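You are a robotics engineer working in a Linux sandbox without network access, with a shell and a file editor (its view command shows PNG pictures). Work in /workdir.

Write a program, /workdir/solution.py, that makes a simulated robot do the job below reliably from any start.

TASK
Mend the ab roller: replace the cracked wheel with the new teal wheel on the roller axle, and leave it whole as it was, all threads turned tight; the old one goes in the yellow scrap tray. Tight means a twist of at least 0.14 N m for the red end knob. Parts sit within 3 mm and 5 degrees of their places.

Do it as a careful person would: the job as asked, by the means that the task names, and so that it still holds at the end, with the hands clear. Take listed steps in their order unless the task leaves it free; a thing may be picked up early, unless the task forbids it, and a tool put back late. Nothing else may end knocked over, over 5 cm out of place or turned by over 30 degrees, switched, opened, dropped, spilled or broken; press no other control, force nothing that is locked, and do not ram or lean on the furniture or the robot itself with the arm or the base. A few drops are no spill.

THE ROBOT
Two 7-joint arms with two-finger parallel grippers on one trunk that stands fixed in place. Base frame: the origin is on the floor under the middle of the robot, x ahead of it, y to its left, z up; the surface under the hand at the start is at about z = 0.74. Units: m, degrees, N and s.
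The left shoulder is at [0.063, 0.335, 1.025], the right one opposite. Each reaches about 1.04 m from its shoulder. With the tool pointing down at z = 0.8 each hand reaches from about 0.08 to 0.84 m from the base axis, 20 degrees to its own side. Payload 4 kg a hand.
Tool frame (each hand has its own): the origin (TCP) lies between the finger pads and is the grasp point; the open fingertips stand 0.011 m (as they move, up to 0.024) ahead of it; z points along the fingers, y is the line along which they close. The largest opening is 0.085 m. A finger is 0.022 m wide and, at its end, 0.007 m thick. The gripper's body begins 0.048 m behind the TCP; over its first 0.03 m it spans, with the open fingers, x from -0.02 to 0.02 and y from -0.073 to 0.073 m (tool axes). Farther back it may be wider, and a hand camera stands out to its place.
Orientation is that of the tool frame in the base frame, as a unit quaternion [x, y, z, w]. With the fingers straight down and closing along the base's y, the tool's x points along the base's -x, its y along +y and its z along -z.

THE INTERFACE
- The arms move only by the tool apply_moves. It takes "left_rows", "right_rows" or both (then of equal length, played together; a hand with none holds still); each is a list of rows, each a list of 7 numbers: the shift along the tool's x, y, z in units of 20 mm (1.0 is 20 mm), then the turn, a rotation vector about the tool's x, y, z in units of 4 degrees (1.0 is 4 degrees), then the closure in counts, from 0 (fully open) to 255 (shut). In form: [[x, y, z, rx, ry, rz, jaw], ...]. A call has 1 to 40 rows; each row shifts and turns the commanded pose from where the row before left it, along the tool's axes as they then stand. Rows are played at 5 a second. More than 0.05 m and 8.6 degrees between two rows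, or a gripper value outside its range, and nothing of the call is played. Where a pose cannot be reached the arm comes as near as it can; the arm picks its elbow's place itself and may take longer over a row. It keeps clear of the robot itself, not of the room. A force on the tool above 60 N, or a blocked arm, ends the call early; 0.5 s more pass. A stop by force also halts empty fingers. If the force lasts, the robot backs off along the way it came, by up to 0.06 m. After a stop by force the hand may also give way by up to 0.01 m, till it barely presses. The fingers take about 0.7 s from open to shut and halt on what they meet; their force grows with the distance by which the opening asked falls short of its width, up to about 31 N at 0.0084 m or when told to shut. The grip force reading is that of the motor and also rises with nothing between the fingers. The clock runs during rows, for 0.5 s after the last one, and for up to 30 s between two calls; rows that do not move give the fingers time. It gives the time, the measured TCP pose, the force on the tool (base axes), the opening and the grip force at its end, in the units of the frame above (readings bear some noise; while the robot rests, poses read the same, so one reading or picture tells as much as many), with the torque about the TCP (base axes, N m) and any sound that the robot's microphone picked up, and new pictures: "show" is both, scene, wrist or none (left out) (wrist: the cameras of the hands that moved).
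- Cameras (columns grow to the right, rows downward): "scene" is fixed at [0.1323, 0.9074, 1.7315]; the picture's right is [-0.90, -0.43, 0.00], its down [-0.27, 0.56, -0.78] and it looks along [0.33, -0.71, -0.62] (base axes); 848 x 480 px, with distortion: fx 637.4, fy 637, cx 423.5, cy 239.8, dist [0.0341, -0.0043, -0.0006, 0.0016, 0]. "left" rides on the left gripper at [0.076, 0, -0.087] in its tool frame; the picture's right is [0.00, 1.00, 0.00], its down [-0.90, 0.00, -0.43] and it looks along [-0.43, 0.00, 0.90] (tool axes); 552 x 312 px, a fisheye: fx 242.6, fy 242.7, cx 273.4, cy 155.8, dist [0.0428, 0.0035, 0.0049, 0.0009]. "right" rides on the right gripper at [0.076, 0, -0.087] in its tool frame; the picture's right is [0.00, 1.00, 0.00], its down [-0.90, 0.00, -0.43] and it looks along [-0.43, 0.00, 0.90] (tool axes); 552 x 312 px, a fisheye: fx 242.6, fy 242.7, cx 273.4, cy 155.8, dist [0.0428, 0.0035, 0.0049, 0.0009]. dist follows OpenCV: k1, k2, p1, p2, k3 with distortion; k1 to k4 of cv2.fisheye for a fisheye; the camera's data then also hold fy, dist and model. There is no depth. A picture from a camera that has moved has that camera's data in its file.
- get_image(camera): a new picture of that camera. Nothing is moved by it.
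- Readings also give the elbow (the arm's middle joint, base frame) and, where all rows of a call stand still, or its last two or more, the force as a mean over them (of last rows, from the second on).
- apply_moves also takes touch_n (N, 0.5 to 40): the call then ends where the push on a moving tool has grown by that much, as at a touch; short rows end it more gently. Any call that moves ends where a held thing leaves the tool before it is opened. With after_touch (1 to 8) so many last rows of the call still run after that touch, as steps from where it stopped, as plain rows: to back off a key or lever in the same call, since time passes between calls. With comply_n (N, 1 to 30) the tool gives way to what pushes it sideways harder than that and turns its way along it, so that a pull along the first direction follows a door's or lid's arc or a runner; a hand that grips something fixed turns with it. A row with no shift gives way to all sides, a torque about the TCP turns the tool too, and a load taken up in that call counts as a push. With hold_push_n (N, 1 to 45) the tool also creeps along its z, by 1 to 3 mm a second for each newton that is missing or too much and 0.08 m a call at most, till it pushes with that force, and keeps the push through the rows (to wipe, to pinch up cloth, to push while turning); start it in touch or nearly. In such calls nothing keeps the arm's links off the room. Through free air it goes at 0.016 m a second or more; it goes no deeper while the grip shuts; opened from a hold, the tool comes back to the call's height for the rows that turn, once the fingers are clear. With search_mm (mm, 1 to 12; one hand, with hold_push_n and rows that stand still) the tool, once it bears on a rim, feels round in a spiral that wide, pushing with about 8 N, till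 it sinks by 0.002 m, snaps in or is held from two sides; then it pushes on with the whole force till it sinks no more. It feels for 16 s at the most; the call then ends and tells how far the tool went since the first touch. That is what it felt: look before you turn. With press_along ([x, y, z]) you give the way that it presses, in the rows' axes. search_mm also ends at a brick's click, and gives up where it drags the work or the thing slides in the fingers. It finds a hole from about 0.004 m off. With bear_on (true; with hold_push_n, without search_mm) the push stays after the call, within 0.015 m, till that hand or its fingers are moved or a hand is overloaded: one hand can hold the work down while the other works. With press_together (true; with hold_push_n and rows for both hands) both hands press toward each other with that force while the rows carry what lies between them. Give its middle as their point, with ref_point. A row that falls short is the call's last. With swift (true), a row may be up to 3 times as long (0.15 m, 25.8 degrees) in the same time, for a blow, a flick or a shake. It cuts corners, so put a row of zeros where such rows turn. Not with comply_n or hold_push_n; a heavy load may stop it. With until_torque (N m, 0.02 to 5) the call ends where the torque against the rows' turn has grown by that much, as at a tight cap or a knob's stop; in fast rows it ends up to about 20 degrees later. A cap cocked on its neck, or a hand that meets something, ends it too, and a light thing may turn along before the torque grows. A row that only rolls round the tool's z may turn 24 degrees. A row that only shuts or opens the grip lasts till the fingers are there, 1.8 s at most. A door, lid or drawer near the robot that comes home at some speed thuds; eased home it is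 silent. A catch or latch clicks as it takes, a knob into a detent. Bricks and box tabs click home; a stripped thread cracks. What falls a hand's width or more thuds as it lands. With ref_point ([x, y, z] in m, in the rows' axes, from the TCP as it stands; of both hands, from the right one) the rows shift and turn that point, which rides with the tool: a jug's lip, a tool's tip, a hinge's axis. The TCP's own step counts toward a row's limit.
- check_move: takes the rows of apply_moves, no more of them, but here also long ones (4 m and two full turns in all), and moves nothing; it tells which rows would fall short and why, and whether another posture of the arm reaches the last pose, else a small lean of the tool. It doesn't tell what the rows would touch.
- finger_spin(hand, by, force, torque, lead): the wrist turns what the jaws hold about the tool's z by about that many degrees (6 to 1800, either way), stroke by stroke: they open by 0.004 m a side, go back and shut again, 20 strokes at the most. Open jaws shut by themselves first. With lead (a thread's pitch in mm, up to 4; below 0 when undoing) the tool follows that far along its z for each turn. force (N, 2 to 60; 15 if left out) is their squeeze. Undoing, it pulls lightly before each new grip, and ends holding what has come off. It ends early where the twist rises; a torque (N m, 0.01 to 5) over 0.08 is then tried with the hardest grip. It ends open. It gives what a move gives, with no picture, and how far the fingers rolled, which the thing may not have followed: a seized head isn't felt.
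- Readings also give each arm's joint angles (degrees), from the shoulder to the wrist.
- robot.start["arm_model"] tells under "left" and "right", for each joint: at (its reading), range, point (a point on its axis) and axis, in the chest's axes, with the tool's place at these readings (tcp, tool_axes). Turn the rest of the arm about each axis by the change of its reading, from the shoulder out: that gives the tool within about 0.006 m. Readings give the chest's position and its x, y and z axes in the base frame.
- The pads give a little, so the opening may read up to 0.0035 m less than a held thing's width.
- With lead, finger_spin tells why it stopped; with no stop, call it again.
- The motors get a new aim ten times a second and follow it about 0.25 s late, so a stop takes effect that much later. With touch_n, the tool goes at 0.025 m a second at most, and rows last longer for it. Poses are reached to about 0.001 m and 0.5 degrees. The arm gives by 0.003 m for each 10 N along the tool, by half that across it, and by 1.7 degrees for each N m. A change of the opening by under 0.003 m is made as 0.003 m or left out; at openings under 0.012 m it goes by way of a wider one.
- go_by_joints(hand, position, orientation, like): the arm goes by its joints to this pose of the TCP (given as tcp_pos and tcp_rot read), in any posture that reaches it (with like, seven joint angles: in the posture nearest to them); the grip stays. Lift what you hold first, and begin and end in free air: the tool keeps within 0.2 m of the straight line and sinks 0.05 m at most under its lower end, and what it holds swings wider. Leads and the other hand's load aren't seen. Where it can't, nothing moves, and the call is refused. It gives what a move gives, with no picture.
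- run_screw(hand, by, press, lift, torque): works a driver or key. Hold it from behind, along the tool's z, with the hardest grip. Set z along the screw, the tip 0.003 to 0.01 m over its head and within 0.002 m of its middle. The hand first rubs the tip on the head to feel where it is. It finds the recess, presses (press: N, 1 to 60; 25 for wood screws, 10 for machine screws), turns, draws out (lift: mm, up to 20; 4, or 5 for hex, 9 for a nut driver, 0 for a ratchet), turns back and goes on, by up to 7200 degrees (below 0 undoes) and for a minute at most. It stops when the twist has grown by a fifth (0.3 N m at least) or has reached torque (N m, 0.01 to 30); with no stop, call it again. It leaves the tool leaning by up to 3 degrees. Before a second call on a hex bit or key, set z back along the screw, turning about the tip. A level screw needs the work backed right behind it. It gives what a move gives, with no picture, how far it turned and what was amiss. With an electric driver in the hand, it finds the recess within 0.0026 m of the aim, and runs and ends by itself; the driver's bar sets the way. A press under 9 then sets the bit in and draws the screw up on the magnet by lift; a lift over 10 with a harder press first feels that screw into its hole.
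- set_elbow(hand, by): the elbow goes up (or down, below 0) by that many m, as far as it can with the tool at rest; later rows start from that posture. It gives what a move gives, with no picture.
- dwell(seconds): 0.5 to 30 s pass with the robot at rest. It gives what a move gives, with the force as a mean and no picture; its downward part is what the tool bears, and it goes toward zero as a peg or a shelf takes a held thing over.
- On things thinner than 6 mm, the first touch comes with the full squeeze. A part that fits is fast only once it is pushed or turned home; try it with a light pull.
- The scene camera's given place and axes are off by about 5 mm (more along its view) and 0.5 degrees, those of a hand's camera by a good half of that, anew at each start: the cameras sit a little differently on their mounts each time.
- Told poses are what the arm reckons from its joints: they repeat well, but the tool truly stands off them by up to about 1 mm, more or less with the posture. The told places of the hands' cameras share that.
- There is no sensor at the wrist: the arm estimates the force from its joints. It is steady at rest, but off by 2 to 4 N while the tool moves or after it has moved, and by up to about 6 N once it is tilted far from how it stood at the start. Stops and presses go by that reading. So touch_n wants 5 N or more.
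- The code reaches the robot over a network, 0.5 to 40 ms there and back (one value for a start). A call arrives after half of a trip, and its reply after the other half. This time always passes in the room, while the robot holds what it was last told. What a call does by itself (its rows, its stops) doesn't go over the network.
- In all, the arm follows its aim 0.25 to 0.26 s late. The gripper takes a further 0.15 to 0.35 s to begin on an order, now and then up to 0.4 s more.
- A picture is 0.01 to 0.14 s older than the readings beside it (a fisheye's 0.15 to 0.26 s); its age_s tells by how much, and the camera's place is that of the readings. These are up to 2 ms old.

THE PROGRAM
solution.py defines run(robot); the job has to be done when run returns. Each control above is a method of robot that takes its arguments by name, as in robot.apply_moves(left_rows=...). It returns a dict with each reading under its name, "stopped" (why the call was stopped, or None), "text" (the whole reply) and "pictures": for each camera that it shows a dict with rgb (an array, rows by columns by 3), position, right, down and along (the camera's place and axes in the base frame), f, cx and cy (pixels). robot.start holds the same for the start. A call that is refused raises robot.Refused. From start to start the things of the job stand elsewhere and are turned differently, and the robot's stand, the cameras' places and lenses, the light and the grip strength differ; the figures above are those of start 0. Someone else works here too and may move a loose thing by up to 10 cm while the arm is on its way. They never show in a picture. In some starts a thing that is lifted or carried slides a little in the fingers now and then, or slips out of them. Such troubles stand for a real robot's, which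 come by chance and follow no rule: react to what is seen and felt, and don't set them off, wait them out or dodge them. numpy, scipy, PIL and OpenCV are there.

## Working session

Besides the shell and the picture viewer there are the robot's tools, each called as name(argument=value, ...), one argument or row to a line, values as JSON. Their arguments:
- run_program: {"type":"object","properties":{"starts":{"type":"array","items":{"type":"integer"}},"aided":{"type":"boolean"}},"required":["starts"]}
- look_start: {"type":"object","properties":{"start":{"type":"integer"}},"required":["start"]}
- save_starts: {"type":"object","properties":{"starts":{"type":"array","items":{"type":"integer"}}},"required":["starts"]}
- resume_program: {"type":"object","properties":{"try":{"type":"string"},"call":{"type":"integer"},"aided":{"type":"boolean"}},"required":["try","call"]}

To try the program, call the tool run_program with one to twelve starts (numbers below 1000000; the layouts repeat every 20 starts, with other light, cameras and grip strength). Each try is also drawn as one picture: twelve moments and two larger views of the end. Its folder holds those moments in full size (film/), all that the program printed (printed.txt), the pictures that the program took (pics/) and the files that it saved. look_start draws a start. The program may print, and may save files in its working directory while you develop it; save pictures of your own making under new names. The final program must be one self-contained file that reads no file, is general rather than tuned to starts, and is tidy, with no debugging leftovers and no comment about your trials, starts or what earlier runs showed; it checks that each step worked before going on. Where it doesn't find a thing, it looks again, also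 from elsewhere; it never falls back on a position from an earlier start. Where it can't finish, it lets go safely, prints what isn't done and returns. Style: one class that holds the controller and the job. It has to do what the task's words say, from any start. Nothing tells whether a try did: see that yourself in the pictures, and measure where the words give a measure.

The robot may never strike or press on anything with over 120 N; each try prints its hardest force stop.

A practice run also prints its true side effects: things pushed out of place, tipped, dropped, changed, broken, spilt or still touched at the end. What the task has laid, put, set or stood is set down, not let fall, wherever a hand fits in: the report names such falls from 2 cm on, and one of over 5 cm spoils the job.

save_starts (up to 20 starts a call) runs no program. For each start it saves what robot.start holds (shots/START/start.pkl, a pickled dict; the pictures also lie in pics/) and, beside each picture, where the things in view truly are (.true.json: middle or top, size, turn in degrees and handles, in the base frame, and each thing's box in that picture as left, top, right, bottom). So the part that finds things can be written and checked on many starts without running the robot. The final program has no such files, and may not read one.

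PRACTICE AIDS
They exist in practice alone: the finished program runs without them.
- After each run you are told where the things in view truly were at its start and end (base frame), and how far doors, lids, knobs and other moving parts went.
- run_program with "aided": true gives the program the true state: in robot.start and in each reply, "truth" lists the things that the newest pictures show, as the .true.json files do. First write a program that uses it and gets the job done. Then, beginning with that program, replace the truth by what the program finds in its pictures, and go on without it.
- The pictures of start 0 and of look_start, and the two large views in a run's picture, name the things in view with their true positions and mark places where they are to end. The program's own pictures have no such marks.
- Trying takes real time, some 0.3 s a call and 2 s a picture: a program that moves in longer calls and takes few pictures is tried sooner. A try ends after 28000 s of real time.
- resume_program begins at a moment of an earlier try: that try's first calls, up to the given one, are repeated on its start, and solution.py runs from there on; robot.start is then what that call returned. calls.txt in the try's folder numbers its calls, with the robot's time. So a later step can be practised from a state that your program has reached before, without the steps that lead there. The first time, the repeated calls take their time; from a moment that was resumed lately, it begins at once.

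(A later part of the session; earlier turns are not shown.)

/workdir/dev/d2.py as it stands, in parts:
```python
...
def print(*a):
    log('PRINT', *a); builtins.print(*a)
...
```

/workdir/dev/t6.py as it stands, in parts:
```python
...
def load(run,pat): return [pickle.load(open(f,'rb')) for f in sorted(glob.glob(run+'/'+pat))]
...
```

```bash
cd /workdir/runs && for r in 012_start13 012_start4; do echo == $r; awk '/STEP.*end knob park/,/STEP.*grip park/' $r/log.txt | grep -c "jaw r 0.022"; awk '/STEP.*start_thread/,/tighten/' $r/log.txt | grep -A30 "HOLD" | cut -c1-125 | sed 's/J \[.*\]//'; done; python - <<'E'
import pickle,glob
for r in ('012_start13','012_start4','012_start3'):
    for f in sorted(glob.glob(r+'/*endknob*.pkl')):
        d=pickle.load(open(f,'rb')); print(f[4:50],[(t['name'][:3],t['yaw']) for t in d['truth'] if t['name'] in('red end knob','roller axle')])
E
```

```text
== 012_start13
8
  HOLD end knob change [2.4, -1.3, -1.9] tilt 0 share 0.52 err [0.9, -0.7, -2.5] tilt 0
  go r [0.4889, -0.0695, 1.0689] err [0.1, -0.9, 0.1] 0.2 F [-0.8, 1.2, 0.3] J [67.0, 59.0, 110.0, 69.0, -64.0, 118.0, -176.0
  go r [0.4889, -0.0695, 1.0689] err [0.1, -1.0, -0.3] 0.2 F [-0.8, 1.1, 0.1] J [67.0, 59.0, 110.0, 69.0, -64.0, 118.0, -176.
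  go r [0.4889, -0.0695, 1.0689] err [0.5, -0.2, -0.0] 0.3 F [-1.0, -0.2, -0.5] J [67.0, 59.0, 110.0, 69.0, -64.0, 118.0, -17
  go r [0.4889, -0.0695, 1.0489] err [0.9, 1.1, 7.1] 0.3 F [-0.8, -0.5, 1.6] J [67.0, 60.0, 109.0, 71.0, -64.0, 116.0, -176.0
  go r [0.4889, -0.0704, 1.0678] err [0.1, 0.3, -11.9] 57.7 F [0.6, 1.0, 0.0] J [69.0, 52.0, 97.0, 71.0, -55.0, 107.0, -158.0
  go r [0.4889, -0.0704, 1.0558] err [-0.2, 0.2, 0.0] 0.2 F [0.8, 1.6, -0.3] J [67.0, 61.0, 112.0, 72.0, -66.0, 117.0, -175.0
  jaw r 0.046 0.0456 0.1 [0.6, 0.7, 0.5]
STEP 644.2 end knob tighten
== 012_start4
8
  HOLD end knob change [1.5, -0.3, -2.3] tilt 0 share 0.66 err [1.0, 0.0, -2.2] tilt 0
  go r [0.4895, -0.1196, 1.0694] err [-0.7, -0.3, -1.0] 0.3 F [-0.2, 0.5, 0.0] J [68.0, 48.0, 97.0, 75.0, -50.0, 105.0, -174.
  go r [0.4895, -0.1196, 1.0694] err [0.2, 0.5, 0.2] 0.3 F [-0.2, -0.2, -0.9] J [67.0, 48.0, 97.0, 74.0, -50.0, 105.0, -174.0
  go r [0.4895, -0.1196, 1.0494] err [-0.4, 0.3, 6.7] 0.2 F [0.2, 1.0, 0.5]  
  go r [0.4891, -0.1198, 1.068] err [-0.5, -0.3, 0.2] 0.3 F [0.8, 0.0, -0.9]  
  go r [0.4915, -0.1196, 1.0694] err [-0.2, -0.2, -0.5] 0.3 F [-0.3, -0.2, -1.1] J [-9.0, 38.0, -70.0, 71.0, 36.0, 93.0, 116.
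  go r [0.4915, -0.1196, 1.0494] err [-0.8, 0.2, 6.7] 0.3 F [0.3, 0.5, 0.0]  TO
  go r [0.491, -0.1194, 1.0672] err [0.2, 0.1, -11.9] 0.3 F [0.6, -0.5, -2.6] 
  go r [0.491, -0.1194, 1.0552] err [-0.4, -0.7, -0.1] 0.5 F [-2.7, -0.4, -0.2] J [66.0, 38.0, 77.0, 76.0, -37.0, 93.0, -105.
  jaw r 0.046 0.0456 0.0 [0.4, 0.6, -0.6]
STEP 675.4 end knob tighten
start13/021_follow_stand-follow_stand_endknob. [('red', -90.0), ('rol', -90.0)]
start13/022_measure_hold-measure_hold_endknob. [('red', -11.0), ('rol', -87.0)]
start13/023_sighted-set_down_endknob.pkl [('red', 88.0), ('rol', -87.0)]
start13/060_follow_stand-follow_stand_endknob. [('red', 88.0), ('rol', -87.0)]
start13/061_sighted-pick_endknob.pkl [('red', 88.0), ('rol', -87.0)]
start13/062_sighted-pick_endknob.pkl [('red', 88.0), ('rol', -87.0)]
start13/063_measure_hold-measure_hold_endknob. [('red', -11.0), ('rol', -87.0)]
start13/064_inspect_endknob.pkl [('red', -12.0), ('rol', -87.0)]
start13/065_inspect_endknob.pkl [('red', -12.0), ('rol', -87.0)]
start4/021_follow_stand-follow_stand_endknob.p [('red', -90.0), ('rol', -90.0)]
start4/022_measure_hold-measure_hold_endknob.p [('red', -11.0), ('rol', -87.0)]
start4/023_sighted-set_down_endknob.pkl [('red', 89.0), ('rol', -87.0)]
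start4/060_follow_stand-follow_stand_endknob.p [('red', 89.0), ('rol', -86.0)]
start4/061_sighted-pick_endknob.pkl [('red', 89.0), ('rol', -87.0)]
start4/062_sighted-pick_endknob.pkl [('red', 89.0), ('rol', -87.0)]
start4/063_measure_hold-measure_hold_endknob.p [('red', -11.0), ('rol', -86.0)]
start4/064_inspect_endknob.pkl [('red', -14.0), ('rol', -89.0)]
start4/065_inspect_endknob.pkl [('red', -14.0), ('rol', -89.0)]
start3/021_follow_stand-follow_stand_endknob.p [('red', -90.0), ('rol', -90.0)]
start3/022_measure_hold-measure_hold_endknob.p [('red', -9.0), ('rol', -89.0)]
start3/023_sighted-set_down_endknob.pkl [('red', 91.0), ('rol', -89.0)]
start3/063_follow_stand-follow_stand_endknob.p [('red', 91.0), ('rol', -89.0)]
start3/064_sighted-pick_endknob.pkl [('red', 91.0), ('rol', -89.0)]
start3/065_sighted-pick_endknob.pkl [('red', 91.0), ('rol', -89.0)]
start3/066_measure_hold-measure_hold_endknob.p [('red', -9.0), ('rol', -89.0)]
start3/067_inspect_endknob.pkl [('red', -82.0), ('rol', -161.0)]
start3/068_inspect_endknob.pkl [('red', -82.0), ('rol', -161.0)]
```

```bash
cd /workdir; wc -l dev/m2.py dev/d2.py
```

```text
  901 dev/m2.py
   63 dev/d2.py
  964 total
```

```bash
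cd /workdir; sed -n 1,330p dev/m2.py
```

```text
"""Mends an ab roller that stands upright in its stand.

The left hand holds the axle while the right one undoes the end knob. The parts come off one by one and are set
down on the mat, the cracked wheel goes into the scrap tray, and the roller is built up again with the new wheel.
Everything is found by fitting its outline to the pictures of the hand cameras.
"""
from collections import namedtuple
from itertools import product

import cv2
import numpy as np
from scipy.spatial.transform import Rotation

UP = np.array([0.0, 0.0, 1.0])

# The work place: heights, and (middle, half size) of mat and leaflet as seen from the stand.
TABLE, MAT, TRAY_FLOOR, TRAY_RIM, LEAFLET_TOP = 0.740, 0.748, 0.752, 0.776, 1.005
MAT_AREA = (-0.05, 0.0), (0.16, 0.43)
LEAFLET_AREA = (0.228, 0.0), (0.10, 0.21)
TRAY_HALF = 0.095

# The roller in its stand: heights of the lower handle, of the shaft's end and of the threaded stud on it.
HANDLE, SHAFT_TOP, STUD_TOP = 0.817, 1.015, 1.034
LEAD = 0.00125
TIGHT = 0.14

# The arms. A heading is the way the hand faces, a tilt is how far its fingers swing that way from straight down.
SHOULDER = {'left': np.array([0.06, 0.33, 1.025]), 'right': np.array([0.06, -0.33, 1.025])}
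OTHER = {'left': 'right', 'right': 'left'}
HEADING = {'left': -90.0, 'right': 90.0}
TILT, HOLD_HEADING, STROKE = 42.0, -75.0, 280.0
TRAVEL, OPEN = 1.085, 0.065
START_POSTURE = [27, 12, 0, 72, 0, 97, 153]
HOLD_POSTURE = [-18, 20, -15, 110, 90, -75, -45]
HAND = np.array([point for x0, x1, y, z0, z1 in [(-0.011, 0.011, 0.042, -0.014, 0.024), (-0.02, 0.02, 0.056, -0.04, -0.02),
                                                 (-0.02, 0.02, 0.073, -0.08, -0.045), (-0.056, 0.04, 0.04, -0.24, -0.08),
                                                 (0.06, 0.097, 0.02, -0.122, -0.08)]
                 for point in product(np.linspace(x0, x1, 3), np.linspace(-y, y, 7), np.linspace(z0, z1, 5))])

# Offsets (along the heading, across it) that are tried in turn where a part catches on the axle.
NUDGES = np.array([(0, 0), (2, 0), (-2, 0), (0, 2), (0, -2), (4, 0), (-4, 0), (2, 2), (-2, 2), (2, -2), (-2, -2)]) / 1000

View = namedtuple('View', 'hand rgb eye axes lens')

# How a thing looks: its outline, the mix of red, green and blue in which it stands out and by how much, and its colour.
Look = namedtuple('Look', 'form radius height bevel tint contrast hue saturation')
TEAL = Look('ring', 0.0671, 0.0263, 0.0, (-1, 0.7, 0.3), 0.5, (145, 205), (0.45, 1))
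FADED = Look('ring', 0.0671, 0.0263, 0.0, (-1, 0.7, 0.3), 0.2, (90, 215), (0.05, 0.65))
RED = Look('drum', 0.0161, 0.0189, 0.001, (1, -0.7, -0.3), 0.6, (-25, 12), (0.4, 1))
ORANGE = Look('drum', 0.0188, 0.0142, 0.001, (1, -0.4, -0.6), 0.6, (12, 36), (0.55, 1))
WHITE = Look('washer', 0.0208, 0.0123, 0.001, (0.2, 0.3, 0.5), 0.2, (-30, 330), (0, 0.35))
BLACK = Look('drum', 0.015, 0.0865, 0.001, (-0.4, -0.4, -0.2), 0.5, (-30, 330), (0, 0.5))
BLUE = Look('drum', 0.065, 0.012, 0.001, (-0.8, -0.4, 0.5), 0.4, (185, 250), (0.12, 1))

# A part: the hand that takes it, its size, where (pinch) and how (width, shut) it is gripped, the height of its foot
# on the axle, and where it waits on the mat.
Part = namedtuple('Part', 'name hand look radius height pinch width shut seat spot')
KNOB = Part('end knob', 'right', RED, 0.017, 0.018, 0.001, 0.033, 0.022, 1.024, (0.03, -0.375))
GRIP = Part('grip', 'right', BLACK, 0.015, 0.085, 0.052, 0.030, 0.021, 0.938, (-0.16, -0.14))
COLLAR = Part('collar', 'right', WHITE, 0.021, 0.012, 0.002, 0.042, 0.031, 0.926, (-0.16, -0.255))
WHEEL = Part('upper wheel', 'left', TEAL, 0.075, 0.034, 0.024, 0.044, 0.033, 0.892, (-0.10, 0.195))
SPACER = Part('spacer', 'right', ORANGE, 0.019, 0.014, 0.002, 0.038, 0.027, 0.878, (-0.16, -0.37))
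CRACKED = Part('cracked wheel', 'right', FADED, 0.075, 0.034, 0.024, 0.044, 0.033, 0.844, (-0.135, -0.05))
NEW = Part('new wheel', 'left', TEAL, 0.075, 0.034, 0.024, 0.044, 0.033, 0.844, (0.03, 0.345))


class Mender:
    class Setback(RuntimeError):
        """A step went wrong in a way that a new look and another attempt may put right."""

    def __init__(self, robot):
        self.robot = robot
        self.state = dict(robot.start)
        self.aim = {hand: self.pose(hand) for hand in HEADING}
        self.opening = {hand: 0.085 for hand in HEADING}
        self.mount = {hand: np.zeros(6) for hand in HEADING}
        self.origin = self.tray = self.posture = None
        self.axle, self.stand = {}, {}
        self.stack = [CRACKED, SPACER, WHEEL, COLLAR, GRIP, KNOB]
        self.place = {}
        self.held, self.offset, self.tilt = None, None, TILT
        self.holding = False
        self.undone = self.screwed = self.strength = 0.0
        self.tight = False

    # ---------------------------------------------------------------- geometry

    @staticmethod
    def unit(vectors):
        return vectors / np.linalg.norm(vectors, axis=-1, keepdims=True)

    @staticmethod
    def ahead(heading):
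        return np.array([np.cos(np.radians(heading)), np.sin(np.radians(heading)), 0.0])

    @staticmethod
    def grid(middle, reach, step):
        ticks = step * np.arange(-round(reach / step), round(reach / step) + 1)
        return middle + np.stack(np.meshgrid(ticks, ticks, 0), -1).reshape(-1, 3)

    @staticmethod
    def outside(points, middle, half):
        """How far points lie outside a rectangle, seen from above."""
        return (np.abs(points[..., :2] - middle[:2]) - half).max(-1)

    @staticmethod
    def apart(a, b):
        return np.linalg.norm((a - b)[..., :2], axis=-1)

    def frame(self, heading, tilt=0.0):
        front, tilt = self.ahead(heading), np.radians(tilt)
        x, z = -front * np.cos(tilt) - UP * np.sin(tilt), front * np.sin(tilt) - UP * np.cos(tilt)
        return np.column_stack([x, np.cross(z, x), z])

    def plumb(self, hand, pos, heading, reach=0.731):
        """The tool pointing down, leant no more than the arm needs to reach the place."""
        out = pos - SHOULDER[hand]
        for lean in np.radians(np.arange(0, 30, 0.25)):
            rot = Rotation.from_rotvec(lean * self.unit(np.cross(out, UP))).as_matrix() @ self.frame(heading)
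            if np.linalg.norm(out - 0.3094 * rot[:, 2]) < reach:
                break
        return rot

    def grasp(self, part, foot, heading, tilt):
        """The pose in which the lowest point of the pads is on the part's axis, at its pinch height."""
        rot = self.frame(heading, tilt)
        tip = np.sqrt(0.0571 ** 2 - (part.width / 2 - 0.005) ** 2) - 0.032
        return foot + part.pinch * UP - rot @ [0.011 * tilt / TILT, 0, tip], rot

    def seat(self, part):
        return self.axle[part.hand] + part.seat * UP

    def off_mat(self, points):
        return self.outside(points - self.origin, *MAT_AREA)

    def ground(self, points):
        in_tray = self.outside(points, self.tray, TRAY_HALF) < 0
        return np.select([in_tray, self.off_mat(points) < 0], [TRAY_FLOOR, MAT], TABLE)

    def room(self, part, places, rot, offset=None):
        """The least gap between the hand at these places, with the part in it at `offset`, and all other things."""
        points = HAND @ rot.T
        if offset is not None:
            rim = part.radius * np.array([self.ahead(angle) for angle in range(0, 360, 15)])
            points = np.r_[points, rot @ offset + rim, rot @ offset + rim / 2]
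        points = np.reshape(places, (-1, 1, 3)) + points
        axle = self.axle[part.hand]
        wheels = max([p.seat + p.height for p in self.stack if p.look.form == 'ring'], default=MAT + BLUE.height)
        things = [(self.apart(points, foot) - p.radius, foot[2] + p.height) for p, foot in self.place.items() if p is not part]
        things += [(self.apart(points, axle) - WHEEL.radius, wheels),
                   (self.apart(points, axle) - COLLAR.radius, KNOB.seat + KNOB.height),
                   (self.outside(points, self.tray, TRAY_HALF), TRAY_RIM),
                   (self.outside(points - self.origin, *LEAFLET_AREA), LEAFLET_TOP)]
        return min(np.maximum(gap, points[..., 2] - top).min() for gap, top in things)

    # ---------------------------------------------------------------- moving

    def pose(self, hand):
        return np.array(self.state[hand + '_tcp_pos']), Rotation.from_quat(self.state[hand + '_tcp_rot']).as_matrix()

    def call(self, control, **args):
        reply = getattr(self.robot, control)(**args)
        self.state.update(reply)
        return reply['stopped']

    def play(self, hand, rows, **options):
        """Plays rows of shifts and turns, and tells whether a touch ended them."""
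        jaw = int(np.clip(round((0.0853 - self.opening[hand]) / 0.000335), 0, 255))
        for first in range(0, len(rows), 40):
            batch = [[*map(float, row), jaw] for row in rows[first:first + 40]]
            pos, rot = self.aim[hand]
            for row in batch:
                pos, rot = pos + 0.02 * rot @ row[:3], rot @ Rotation.from_rotvec(4 * np.radians(row[3:6])).as_matrix()
            stopped = self.call('apply_moves', **{hand + '_rows': batch}, **options)
            # Rows count from the commanded pose, which is not told: reckon it, and let the readings correct that.
            seen_pos, seen_rot = self.pose(hand)
            shift, turn = seen_pos - pos, Rotation.from_matrix(rot.T @ seen_rot).as_rotvec()
            gain = 1 if stopped or np.linalg.norm(shift) > 0.004 or np.linalg.norm(turn) > 0.03 else 0.35
            self.aim[hand] = pos + gain * shift, rot @ Rotation.from_rotvec(gain * turn).as_matrix()
            part = self.held
            if part and part.hand == hand and ('left the tool' in str(stopped) or not self.gripping(part)):
                self.held, self.place[part] = None, self.foot()
                raise self.Setback('it slipped out of the fingers')
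            if stopped and 'touch_n' not in options:
                raise self.Setback(stopped)
            if stopped:
                return True
        return False

    def rows_to(self, start, pos, rot, count):
        turn = Rotation.from_matrix(start[1].T @ rot).as_rotvec() / count
        shift = start[1].T @ (pos - start[0]) / count
        return [[*Rotation.from_rotvec(-turn * i).apply(shift) / 0.02, *np.degrees(turn) / 4] for i in range(count)]

    def move(self, hand, pos, rot, step=0.04, **options):
        start = self.aim[hand]
        angle = np.degrees(Rotation.from_matrix(start[1].T @ rot).magnitude())
        count = int(max(np.linalg.norm(pos - start[0]) / step, angle / 8)) + 1
        return self.play(hand, self.rows_to(start, pos, rot, count), **options)

    def settle(self, hand, pos, rot, step=0.02):
        """Moves to a pose and makes sure that the hand is there."""
        for _ in range(3):
            self.move(hand, pos, rot, step)
            miss = np.linalg.norm(self.pose(hand)[0] - pos)
            if miss < 0.0006:
                break
        if miss > 0.004:
            raise self.Setback('the hand does not reach its place')

    def feel(self, hand, pos, rot, force=6):
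        """Moves slowly until the hand touches something, and tells how far it fell short."""
        touched = self.move(hand, pos, rot, step=0.005, touch_n=force)
        return np.linalg.norm(self.pose(hand)[0] - pos) if touched else 0.0

    def roll(self, hand, angle):
        count = int(abs(angle) / 23.9) + 1
        self.play(hand, [[0, 0, 0, 0, 0, angle / (4 * count)]] * count)

    def fingers(self, hand, opening):
        self.opening[hand] = opening
        self.play(hand, [[0] * 6])

    def travel(self, hand, pos, rot, height=TRAVEL):
        """Goes up, across and down. The wrist rolls the long way round where the short one is past its limit."""
        here, turned = self.pose(hand)
        if here[2] < height - 0.005:
            self.move(hand, np.r_[here[:2], height], turned)
        out = here - SHOULDER[hand]
        now, then = (np.degrees(np.arctan2(-r[1, 0], -r[0, 0]) - np.arctan2(out[1], out[0])) % 360 for r in (turned, rot))
        if abs(now - then) > 170:
            self.roll(hand, now - then)
        self.move(hand, np.r_[pos[:2], max(pos[2], height)], rot)
        if pos[2] < height:
            self.move(hand, pos, rot)

    def by_joints(self, hand, pos, rot, like):
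        self.call('go_by_joints', hand=hand, position=[float(v) for v in pos],
                  orientation=[float(v) for v in Rotation.from_matrix(rot).as_quat()], like=list(like))
        self.aim[hand] = self.pose(hand)

    def in_reach(self, hand, pos, rot):
        rows = [[*map(float, row), 0] for row in self.rows_to(self.aim[hand], pos, rot, 1)]
        return 'every row is in reach' in self.robot.check_move(**{hand + '_rows': rows})['text']

    def rest(self, hand):
        """Takes the hand to its own side, from where it sees the stand."""
        pos = self.axle[hand] - 0.22 * self.ahead(HEADING[hand]) + [-0.04, 0, TRAVEL]
        if np.linalg.norm(self.pose(hand)[0] - pos) > 0.01 and not (hand == 'left' and self.holding):
            self.travel(hand, pos, self.frame(HEADING[hand], TILT))

    # ---------------------------------------------------------------- seeing

    def look(self, hand):
        self.call('dwell', seconds=0.5)
        return self.view(hand, self.robot.get_image(camera=hand)['pictures'][hand])

    @staticmethod
    def view(hand, picture):
        rgb = cv2.GaussianBlur(picture['rgb'].astype(np.float32), (0, 0), 0.7)
        axes = np.array([picture[key] for key in ('right', 'down', 'along')])
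        lens = (picture['f'], picture['fy'], picture['cx'], picture['cy'], *picture['dist'])
        return View(hand, rgb, np.array(picture['position']), axes, lens)

    def to_camera(self, view, points, axis=UP, mount=None):
        mount = self.mount[view.hand] if mount is None else mount
        turn = Rotation.from_rotvec(mount[3:]).as_matrix()
        return ((points - view.eye) @ view.axes.T - mount[:3]) @ turn, axis @ view.axes.T @ turn

    @staticmethod
    def colours(view, points):
        """The colours that the fisheye sees at points given in its own frame, and which of them are in the picture."""
        fx, fy, cx, cy, *distortion = view.lens
        off = np.hypot(points[..., 0], points[..., 1]) + 1e-9
        angle = np.arctan2(off, points[..., 2])
        scale = angle * np.polyval([*distortion[::-1], 1], angle ** 2) / off
        u, v = cx + fx * scale * points[..., 0], cy + fy * scale * points[..., 1]
        inside = (u > 1) & (u < view.rgb.shape[1] - 2) & (v > 1) & (v < view.rgb.shape[0] - 2) & (angle < 1.03)
        u, v = (np.where(inside, w, 0).astype(np.float32).reshape(len(w), -1) for w in (u, v))
        return cv2.remap(view.rgb, u, v, cv2.INTER_LINEAR).reshape(points.shape), inside

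    @staticmethod
    def coloured(rgb, hues, saturations):
        hue, saturation, _ = cv2.cvtColor(np.float32(rgb).reshape(1, -1, 3), cv2.COLOR_RGB2HSV)[0].T
        hue = (hue + 30) % 360 - 30
        return (hues[0] <= hue) & (hue <= hues[1]) & (saturations[0] <= saturation) & (saturation <= saturations[1])

    def outline(self, look, foot, axis, count):
        """Points on the edges of a round thing, their outward normals and whether they show, in the camera's frame."""
        radius, height = look.radius - look.bevel, look.height - 2 * look.bevel
        foot = foot[..., None, :] + look.bevel * axis[..., None, :]
        axis = np.broadcast_to(axis[..., None, :], foot.shape)
        eye_height = -(foot * axis).sum(-1, keepdims=True)
        to_eye = -foot - eye_height * axis
        limb = np.minimum(radius / np.linalg.norm(to_eye, axis=-1, keepdims=True), 1)
        near, side = self.unit(to_eye), self.unit(np.cross(axis, to_eye))
        angle = (np.arange(count)[:, None] + 0.5) * 2 * np.pi / count
        out = np.cos(angle) * near + np.sin(angle) * side
        along, front, top = np.cross(axis, out), np.cos(angle) > limb, foot + height * axis
        if look.form == 'ring':
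            edges = [(top + radius * out, along, out, True)]
        else:
            above, below = eye_height > height, eye_height < 0
            face = (eye_height > height + 0.045) & (look.form == 'washer')
            edges = [(top + radius * out, along, np.where(above, out, axis), (front != above) | face),
                     (foot + radius * out, along, np.where(below, out, -axis), front != below)]
            steps = int(count * look.height / look.radius / 8) + 1
            for sign in (1, -1):
                flank = limb * near + sign * np.sqrt(1 - limb ** 2) * side
                edges.append((foot + radius * flank + (np.arange(steps)[:, None] + 0.5) / steps * height * axis, axis, flank, True))
            if look.form == 'washer':
                edges.append((top + look.bevel * axis + 0.0093 * out[..., ::2, :], along[..., ::2, :], -out[..., ::2, :], face))
        points, tangents, outward, shown = (np.concatenate(v, -2) for v in zip(*(np.broadcast_arrays(*e) for e in edges)))
        normals = self.unit(np.cross(points, tangents))
        normals *= np.sign((normals * outward).sum(-1, keepdims=True))
        return points + look.bevel * normals, normals, shown[..., 0]

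    def score(self, look, view, feet, axis=UP):
        """For each place, how well the thing's outline stands out there (1 at best)."""
        scores = []
        for first in range(0, len(feet), 4000):
            points, normals, shown = self.outline(look, *self.to_camera(view, feet[first:first + 4000], axis), 24)
            (inner, a), (outer, b) = (self.colours(view, points + gap * normals) for gap in (-0.003, 0.003))
            contrast = (inner - outer) @ look.tint / ((inner + outer).mean(-1) / 2 + 15)
            scores.append((np.tanh(contrast / look.contrast) * (shown & a & b)).sum(1) / shown.sum(1))
        return np.concatenate(scores)

    def fit(self, look, views, pose, spread, spans=(5, 3, 2.5)):
        """Finds the x, expected within `spread` of zero, for which the outline at pose(x) lies on the pictures' edges.
```

```bash
cd /workdir; sed -n 330,640p dev/m2.py
```

```text
        Gives x and the share of the outline that then lies within a pixel of an edge.
        """
        x, stiffness = np.zeros(len(spread)), np.diag(1 / np.square(spread))
        for span in spans:
            steps = np.arange(-span - 1, span + 1.01, 0.25)
            slopes, shifts, total = [], [], 0
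            for view in views:
                (points, normals, shown), *varied = (self.outline(look, *self.to_camera(view, *pose(x + change)), 96)
                                                     for change in [0, *1e-5 * np.eye(len(x))])
                pixel = np.linalg.norm(points, axis=1, keepdims=True) / view.lens[0]
                rgb, inside = self.colours(view, points[:, None] + steps[:, None] * (pixel * normals)[:, None])
                tint = rgb @ look.tint / (rgb.mean((1, 2))[:, None] + 15)
                fall = tint[:, :-8] - tint[:, 8:]
                best, shown = fall.argmax(1), shown & inside.all(1)
                sharp = shown & (fall.max(1) > 0.06) & (best > 0) & (best < fall.shape[1] - 1)
                slopes.append(np.transpose([((v[0] - points) * normals / pixel).sum(1) / 1e-5 for v in varied])[sharp])
                shifts.append(steps[4:-4][best][sharp])
                total += shown.sum()
            slopes, shifts = np.concatenate(slopes), np.concatenate(shifts)
            miss = np.zeros(len(shifts))
            for _ in range(8):
                weighted = slopes.T / (1 + (miss / 0.7) ** 2) / 4
                step = np.linalg.solve(weighted @ slopes + stiffness, weighted @ shifts - stiffness @ x)
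                miss = slopes @ step - shifts
            x = x + step
        return x, (np.abs(miss) < 1).sum() / max(total, 1)

    def shows(self, look, view, foot):
        """Whether most of what lies just within the outline has the thing's colour."""
        points, normals, shown = self.outline(look, *self.to_camera(view, foot), 48)
        rgb, inside = self.colours(view, points - 0.003 * normals)
        return self.coloured(rgb, look.hue, look.saturation)[shown & inside].sum() > 0.4 * shown.sum()

    def locate(self, look, view, feet, least=0.3):
        """The foot of an upright thing that is at one of these places, or None."""
        scores = self.score(look, view, feet)
        for _ in range(4):
            if scores.max() < least:
                break
            start = feet[scores.argmax()]
            shift, share = self.fit(look, [view], lambda x: (start + [*x, 0], UP), [0.01, 0.01])
            foot = start + [*shift, 0]
            if share > least and self.shows(look, view, foot):
                return foot
            scores[self.apart(feet, start) < 0.02] = 0
        return None

    def sighted(self, part, foot, reach):
        """Looks for a part from where its hand is, close to where it should be."""
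        return self.locate(part.look, self.look(part.hand), self.grid(foot, reach, 0.003))

    def tray_in(self, view):
        """The middle of the yellow tray, or None."""
        points = self.grid(self.origin + (MAT + TRAY_RIM) / 2 * UP, 0.48, 0.002)
        side = round(len(points) ** 0.5)
        rgb, inside = self.colours(view, self.to_camera(view, points)[0].reshape(side, side, 3))
        yellow = self.coloured(rgb, (39, 70), (0.58, 1)) & inside.ravel() & (self.off_mat(points) < 0)
        mask = cv2.morphologyEx(np.uint8(yellow).reshape(side, side), cv2.MORPH_OPEN, np.ones((3, 3)))
        _, labels, stats, _ = cv2.connectedComponentsWithStats(cv2.morphologyEx(mask, cv2.MORPH_CLOSE, np.ones((21, 21))))
        if len(stats) > 1:
            blob = points[labels.ravel() == 1 + stats[1:, cv2.CC_STAT_AREA].argmax()]
            if np.all(np.abs(np.ptp(blob[:, :2], axis=0) - 0.22) < 0.04):
                return np.r_[(blob.min(0) + blob.max(0))[:2] / 2, TRAY_FLOOR]
        return None

    def survey(self):
        """Finds the roller and the tray from above."""
        for hand, y in (('right', -0.16), ('left', 0.16)):
            try:
                self.by_joints(hand, [0.42, y, 1.17], self.frame(0), START_POSTURE)
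            except self.robot.Refused:
                self.move(hand, np.array([0.42, y, 1.17]), self.frame(0))
        views = []
        for x, y in ((0.42, 0.16), (0.52, 0.2), (0.34, 0.25), (0.5, 0.12)):
            for hand, pos in (('right', np.array([x, -y, 1.17])), ('left', np.array([x, y, 1.17]))):
                self.move(hand, pos, self.plumb(hand, pos, 0))
                views.append(self.look(hand))
            feet = self.grid(np.array([0.55, 0, WHEEL.seat]), 0.27, 0.003)
            found = [foot for foot in (self.locate(TEAL, view, feet, 0.5) for view in views) if foot is not None]
            if found:
                self.origin = found[0] * [1, 1, 0]
                self.tray = next((tray for tray in map(self.tray_in, views) if tray is not None), None)
                if self.tray is not None:
                    return
        raise RuntimeError('the scrap tray is not to be seen' if found else 'the roller is not to be seen')

    def calibrate(self, hand):
        """Looks at the upper wheel from several sides, to learn how the camera sits and where exactly the axle is."""
        heading, sign = HEADING[hand], 1 if hand == 'left' else -1
        self.axle[hand] = self.origin
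        views = [self.look(hand)]
        pos = self.origin + [-0.02, 0.02 * sign, 1.10]
        self.move(hand, pos, self.plumb(hand, pos, 0, 0.71))
        views.append(self.look(hand))
        for _ in range(2):
            self.roll(hand, -135 * sign)
            views.append(self.look(hand))
        for height in (TRAVEL, 0.97):
            self.move(hand, self.origin - 0.07 * self.ahead(heading) + height * UP, self.frame(heading, TILT))
            views.append(self.look(hand))
        self.rest(hand)
        views.append(self.look(hand))
        foot = self.origin + WHEEL.seat * UP
        x, share = self.fit(TEAL, views, lambda x: (foot + x[6:], UP, x[:6]),
                            [0.003, 0.003, 0.005, 0.006, 0.006, 0.006, 0.01, 0.01, 0.0003], (12, 8, 5, 3, 2.5))
        if share < 0.5:
            raise RuntimeError(f'the {hand} camera does not show the roller where it should be')
        self.mount[hand], self.axle[hand] = x[:6], self.origin + [*x[6:8], 0]
        self.stand[hand] = self.locate(BLUE, views[-1], self.grid(self.axle[hand] + MAT * UP, 0.012, 0.003))

    def follow_stand(self, hand):
        """Sees from the resting hand whether the stand was shifted."""
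        if self.stand[hand] is not None:
            foot = self.locate(BLUE, self.look(hand), self.grid(self.stand[hand], 0.11, 0.003))
            if foot is not None and self.apart(foot, self.stand[hand]) > 0.0015:
                shift = foot - self.stand[hand]
                for known in (self.axle, self.stand):
                    known.update({side: place + shift for side, place in known.items() if place is not None})

    def search(self, part):
        """Finds a part anew, on the axle or lying about, starting from where it last was."""
        hand, heading = part.hand, HEADING[part.hand]
        if part in self.stack:
            self.stack.remove(part)
        last = self.place.pop(part, self.seat(part))
        on_axle = self.apart(last, self.axle[hand]) < 0.03
        seat = self.seat(part) if part is not KNOB else self.axle[hand] + min(last[2], STUD_TOP) * UP
        feet = self.grid(self.origin, 0.5, 0.003)
        feet = feet[(self.off_mat(feet) < 0.07) & (self.outside(feet - self.origin, *LEAFLET_AREA) > 0)]
        for foot in self.place.values():
            feet = feet[self.apart(feet, foot) > 0.025]
        feet[:, 2] = self.ground(feet)
        side = -self.ahead(heading)
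        over = [self.origin + 0.3 * side - [0.12, 0, 0], self.origin + 0.14 * side - [0.15, 0, 0], self.origin + 0.36 * side]
        posts = [(self.axle[hand] + 0.08 * side, TILT) if on_axle else (last, 0)] + [(pos, 0) for pos in over]
        for pos, tilt in posts:
            pos = np.r_[pos[:2], TRAVEL]
            self.travel(hand, pos, self.frame(heading, tilt) if tilt else self.plumb(hand, pos, heading, 0.72))
            view = self.look(hand)
            if on_axle and self.locate(part.look, view, self.grid(seat, 0.009, 0.003)) is not None:
                self.stack.append(part)
                return
            for places in (feet[self.apart(feet, last) < 0.13], feet):
                foot = self.locate(part.look, view, places, 0.4) if len(places) else None
                if foot is not None:
                    self.place[part] = foot
                    return
        raise RuntimeError(f'the {part.name} is not to be found')

    # ---------------------------------------------------------------- handling parts

    def gripping(self, part):
        return part.shut + 0.0025 < self.state[part.hand + '_width'] < part.width + 0.004

    def foot(self):
        pos, rot = self.pose(self.held.hand)
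        return pos + rot @ self.offset

    @staticmethod
    def hover(pos, rot):
        return pos - 0.05 * rot[:, 2] + 0.03 * UP

    def close_on(self, part):
        self.fingers(part.hand, part.shut)
        if not self.gripping(part):
            raise self.Setback('the fingers did not close on it')

    def take_up(self, part, foot, tilt):
        """Notes that the gripped part now goes with the hand."""
        pos, rot = self.pose(part.hand)
        self.held, self.offset, self.tilt = part, rot.T @ (foot - pos) * [1, 0, 1], tilt
        self.place.pop(part, None)
        if part in self.stack:
            self.stack.remove(part)

    def release(self, opening=OPEN):
        """Opens the hand over a part that has come to rest, on the axle or beside it."""
        part, foot = self.held, self.foot()
        self.held = None
        if self.apart(foot, self.axle[part.hand]) < 0.03:
            self.stack.append(part)
        else:
            self.place[part] = np.r_[foot[:2], self.ground(foot)]
        self.fingers(part.hand, opening)

    def measure_hold(self):
        """Sees how the held part sits between the fingers, for it may have slid."""
        part, hand = self.held, self.held.hand
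        view = self.look(hand)
        look = part.look._replace(radius=self.state[hand + '_width'] / 2 + 0.0005) if part is GRIP else part.look
        (pos, rot), pinched = self.pose(hand), self.foot() + part.pinch * UP
        side, front = rot[:, 1], np.cross(rot[:, 1], UP)

        def pose(x):
            axis = np.cos(x[3]) * UP + np.sin(x[3]) * front
            return pinched + x[..., :3] @ [front, side, UP] - part.pinch * axis, axis

        slides = np.array(list(product(range(-8, 9, 2), [0], range(-14, 9, 2), (-100, -50, 0, 50, 100)))) / 1000
        scores = [self.score(look, view, foot[None], axis)[0] for foot, axis in map(pose, slides)]
        slide = slides[np.argmax(scores - np.abs(slides) @ [2, 0, 0, 0.3])]
        x, share = self.fit(look, [view], lambda x: pose(slide + x), [0.005, 0.002, 0.005, 0.05], (8, 5, 3, 2.5))
        if share > 0.4:
            self.offset = rot.T @ (pose(slide + x)[0] - pos)
            lean = np.degrees(slide[3] + x[3])
            if abs(lean) > 2.5 and part is not KNOB:
                self.tilt += lean

    def carry(self, foot, rot):
        """Takes the held part to a place, no higher than the things on the way need."""
        hand = self.held.hand
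        (start, turned), end = self.pose(hand), foot - rot @ self.offset
        for height in max(start[2], end[2]) + np.arange(0, 0.4, 0.02):
            way = np.linspace([*start[:2], height], [*end[:2], height], 16)
            if min(self.room(self.held, way, r, self.offset) for r in (turned, rot)) > 0.012:
                break
        self.travel(hand, end, rot, height)

    def approach(self, part):
        """A heading and tilt with which the hand gets at a loose part, the usual ones if there is room."""
        def gap(way):
            target, rot = self.grasp(part, self.place[part], *way)
            return min(self.room(part, [target, self.hover(target, rot)], rot), 0.006)

        tilts, turns = (0, TILT) if part is KNOB else (TILT, 0), (0, 20, -20, 40, -40, 60, -60, 90, -90)
        for way in sorted([(HEADING[part.hand] + turn, tilt) for tilt in tilts for turn in turns], key=gap, reverse=True):
            if gap(way) > -0.006 and self.in_reach(part.hand, *self.grasp(part, self.place[part], *way)):
                return way
        raise RuntimeError(f'the hand cannot get at the {part.name}')

    def pick(self, part):
        """Picks a loose part up."""
        hand, way = part.hand, self.approach(part)
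        target, rot = self.grasp(part, self.place[part], *way)
        hover = self.hover(target, rot)
        self.opening[hand] = OPEN
        self.travel(hand, hover, rot)
        foot = self.sighted(part, self.place[part], 0.015)
        if foot is None:
            raise self.Setback('it is not where it was')
        self.place[part] = foot
        target = self.grasp(part, foot, *way)[0]
        self.settle(hand, target + 0.025 * UP, rot)
        if self.sighted(part, foot, 0.003) is None:
            self.move(hand, hover, rot)
            if self.sighted(part, foot, 0.003) is None:
                raise self.Setback('it is not where it was')
            self.settle(hand, target + 0.025 * UP, rot)
        if self.feel(hand, target, rot) > 0.004:
            raise self.Setback('the fingers met something')
        self.close_on(part)
        self.take_up(part, foot, way[1])
        out = (foot - self.axle[hand]) * [1, 1, 0]
        overhang = max(WHEEL.radius + part.radius + 0.02 - np.linalg.norm(out), 0)
        self.move(hand, target + 0.02 * UP + overhang * self.unit(out), rot, step=0.01)

    def free_spot(self):
        """A place on the mat for the held part, as near to its own spot as there is room."""
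        part = self.held
        wish, rot = self.origin + [*part.spot, MAT], self.frame(HEADING[part.hand], self.tilt)
        spots = self.grid(wish, 0.2, 0.02)
        for spot in sorted(spots[self.off_mat(spots) < -part.radius], key=lambda spot: self.apart(spot, wish)):
            if self.room(part, spot - rot @ self.offset, rot, self.offset) > 0.008:
                return spot
        raise RuntimeError(f'there is no room on the mat for the {part.name}')

    def set_down(self, foot):
        part, hand = self.held, self.held.hand
        rot = self.frame(HEADING[hand], self.tilt)
        target = foot - rot @ self.offset
        self.carry(foot + 0.03 * UP, rot)
        if self.feel(hand, target - 0.02 * UP, rot) > 0.032:
            self.move(hand, target + 0.1 * UP, rot)
            self.measure_hold()
            raise self.Setback('it met something before it was down')
        self.release()
        self.move(hand, self.hover(target, rot), rot)
        found = self.sighted(part, foot, 0.015)
        if found is None:
            raise self.Setback('it is not where it was set down')
        self.place[part] = found

    def lift_off(self):
        """Draws the held part up and off the axle."""
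        hand = self.held.hand
        (pos, rot), height = self.aim[hand], self.foot()[2]
        if self.feel(hand, pos + (STUD_TOP + 0.025 - height) * UP, rot, 12):
            self.feel(hand, pos + (self.held.seat - 0.005 - height) * UP, rot, 10)
            self.release()
            raise self.Setback('it jams on the axle')
        self.measure_hold()

    def take_off(self, part):
        hand = part.hand
        target, rot = self.grasp(part, self.seat(part), HEADING[hand], TILT)
        self.opening[hand] = OPEN
        self.travel(hand, target - 0.085 * rot[:, 2], rot)
        self.follow_stand(OTHER[hand])
        target = self.grasp(part, self.seat(part), HEADING[hand], TILT)[0]
        self.settle(hand, target + 0.012 * UP, rot)
        if self.feel(hand, target, rot) > 0.004:
            raise self.Setback('the fingers met something')
        self.close_on(part)
        self.take_up(part, self.seat(part), TILT)
        self.lift_off()

    def fetch(self, part):
        """Gets a part into its hand from wherever it is."""
        self.rest(OTHER[part.hand])
        if self.held is part:
            return
```

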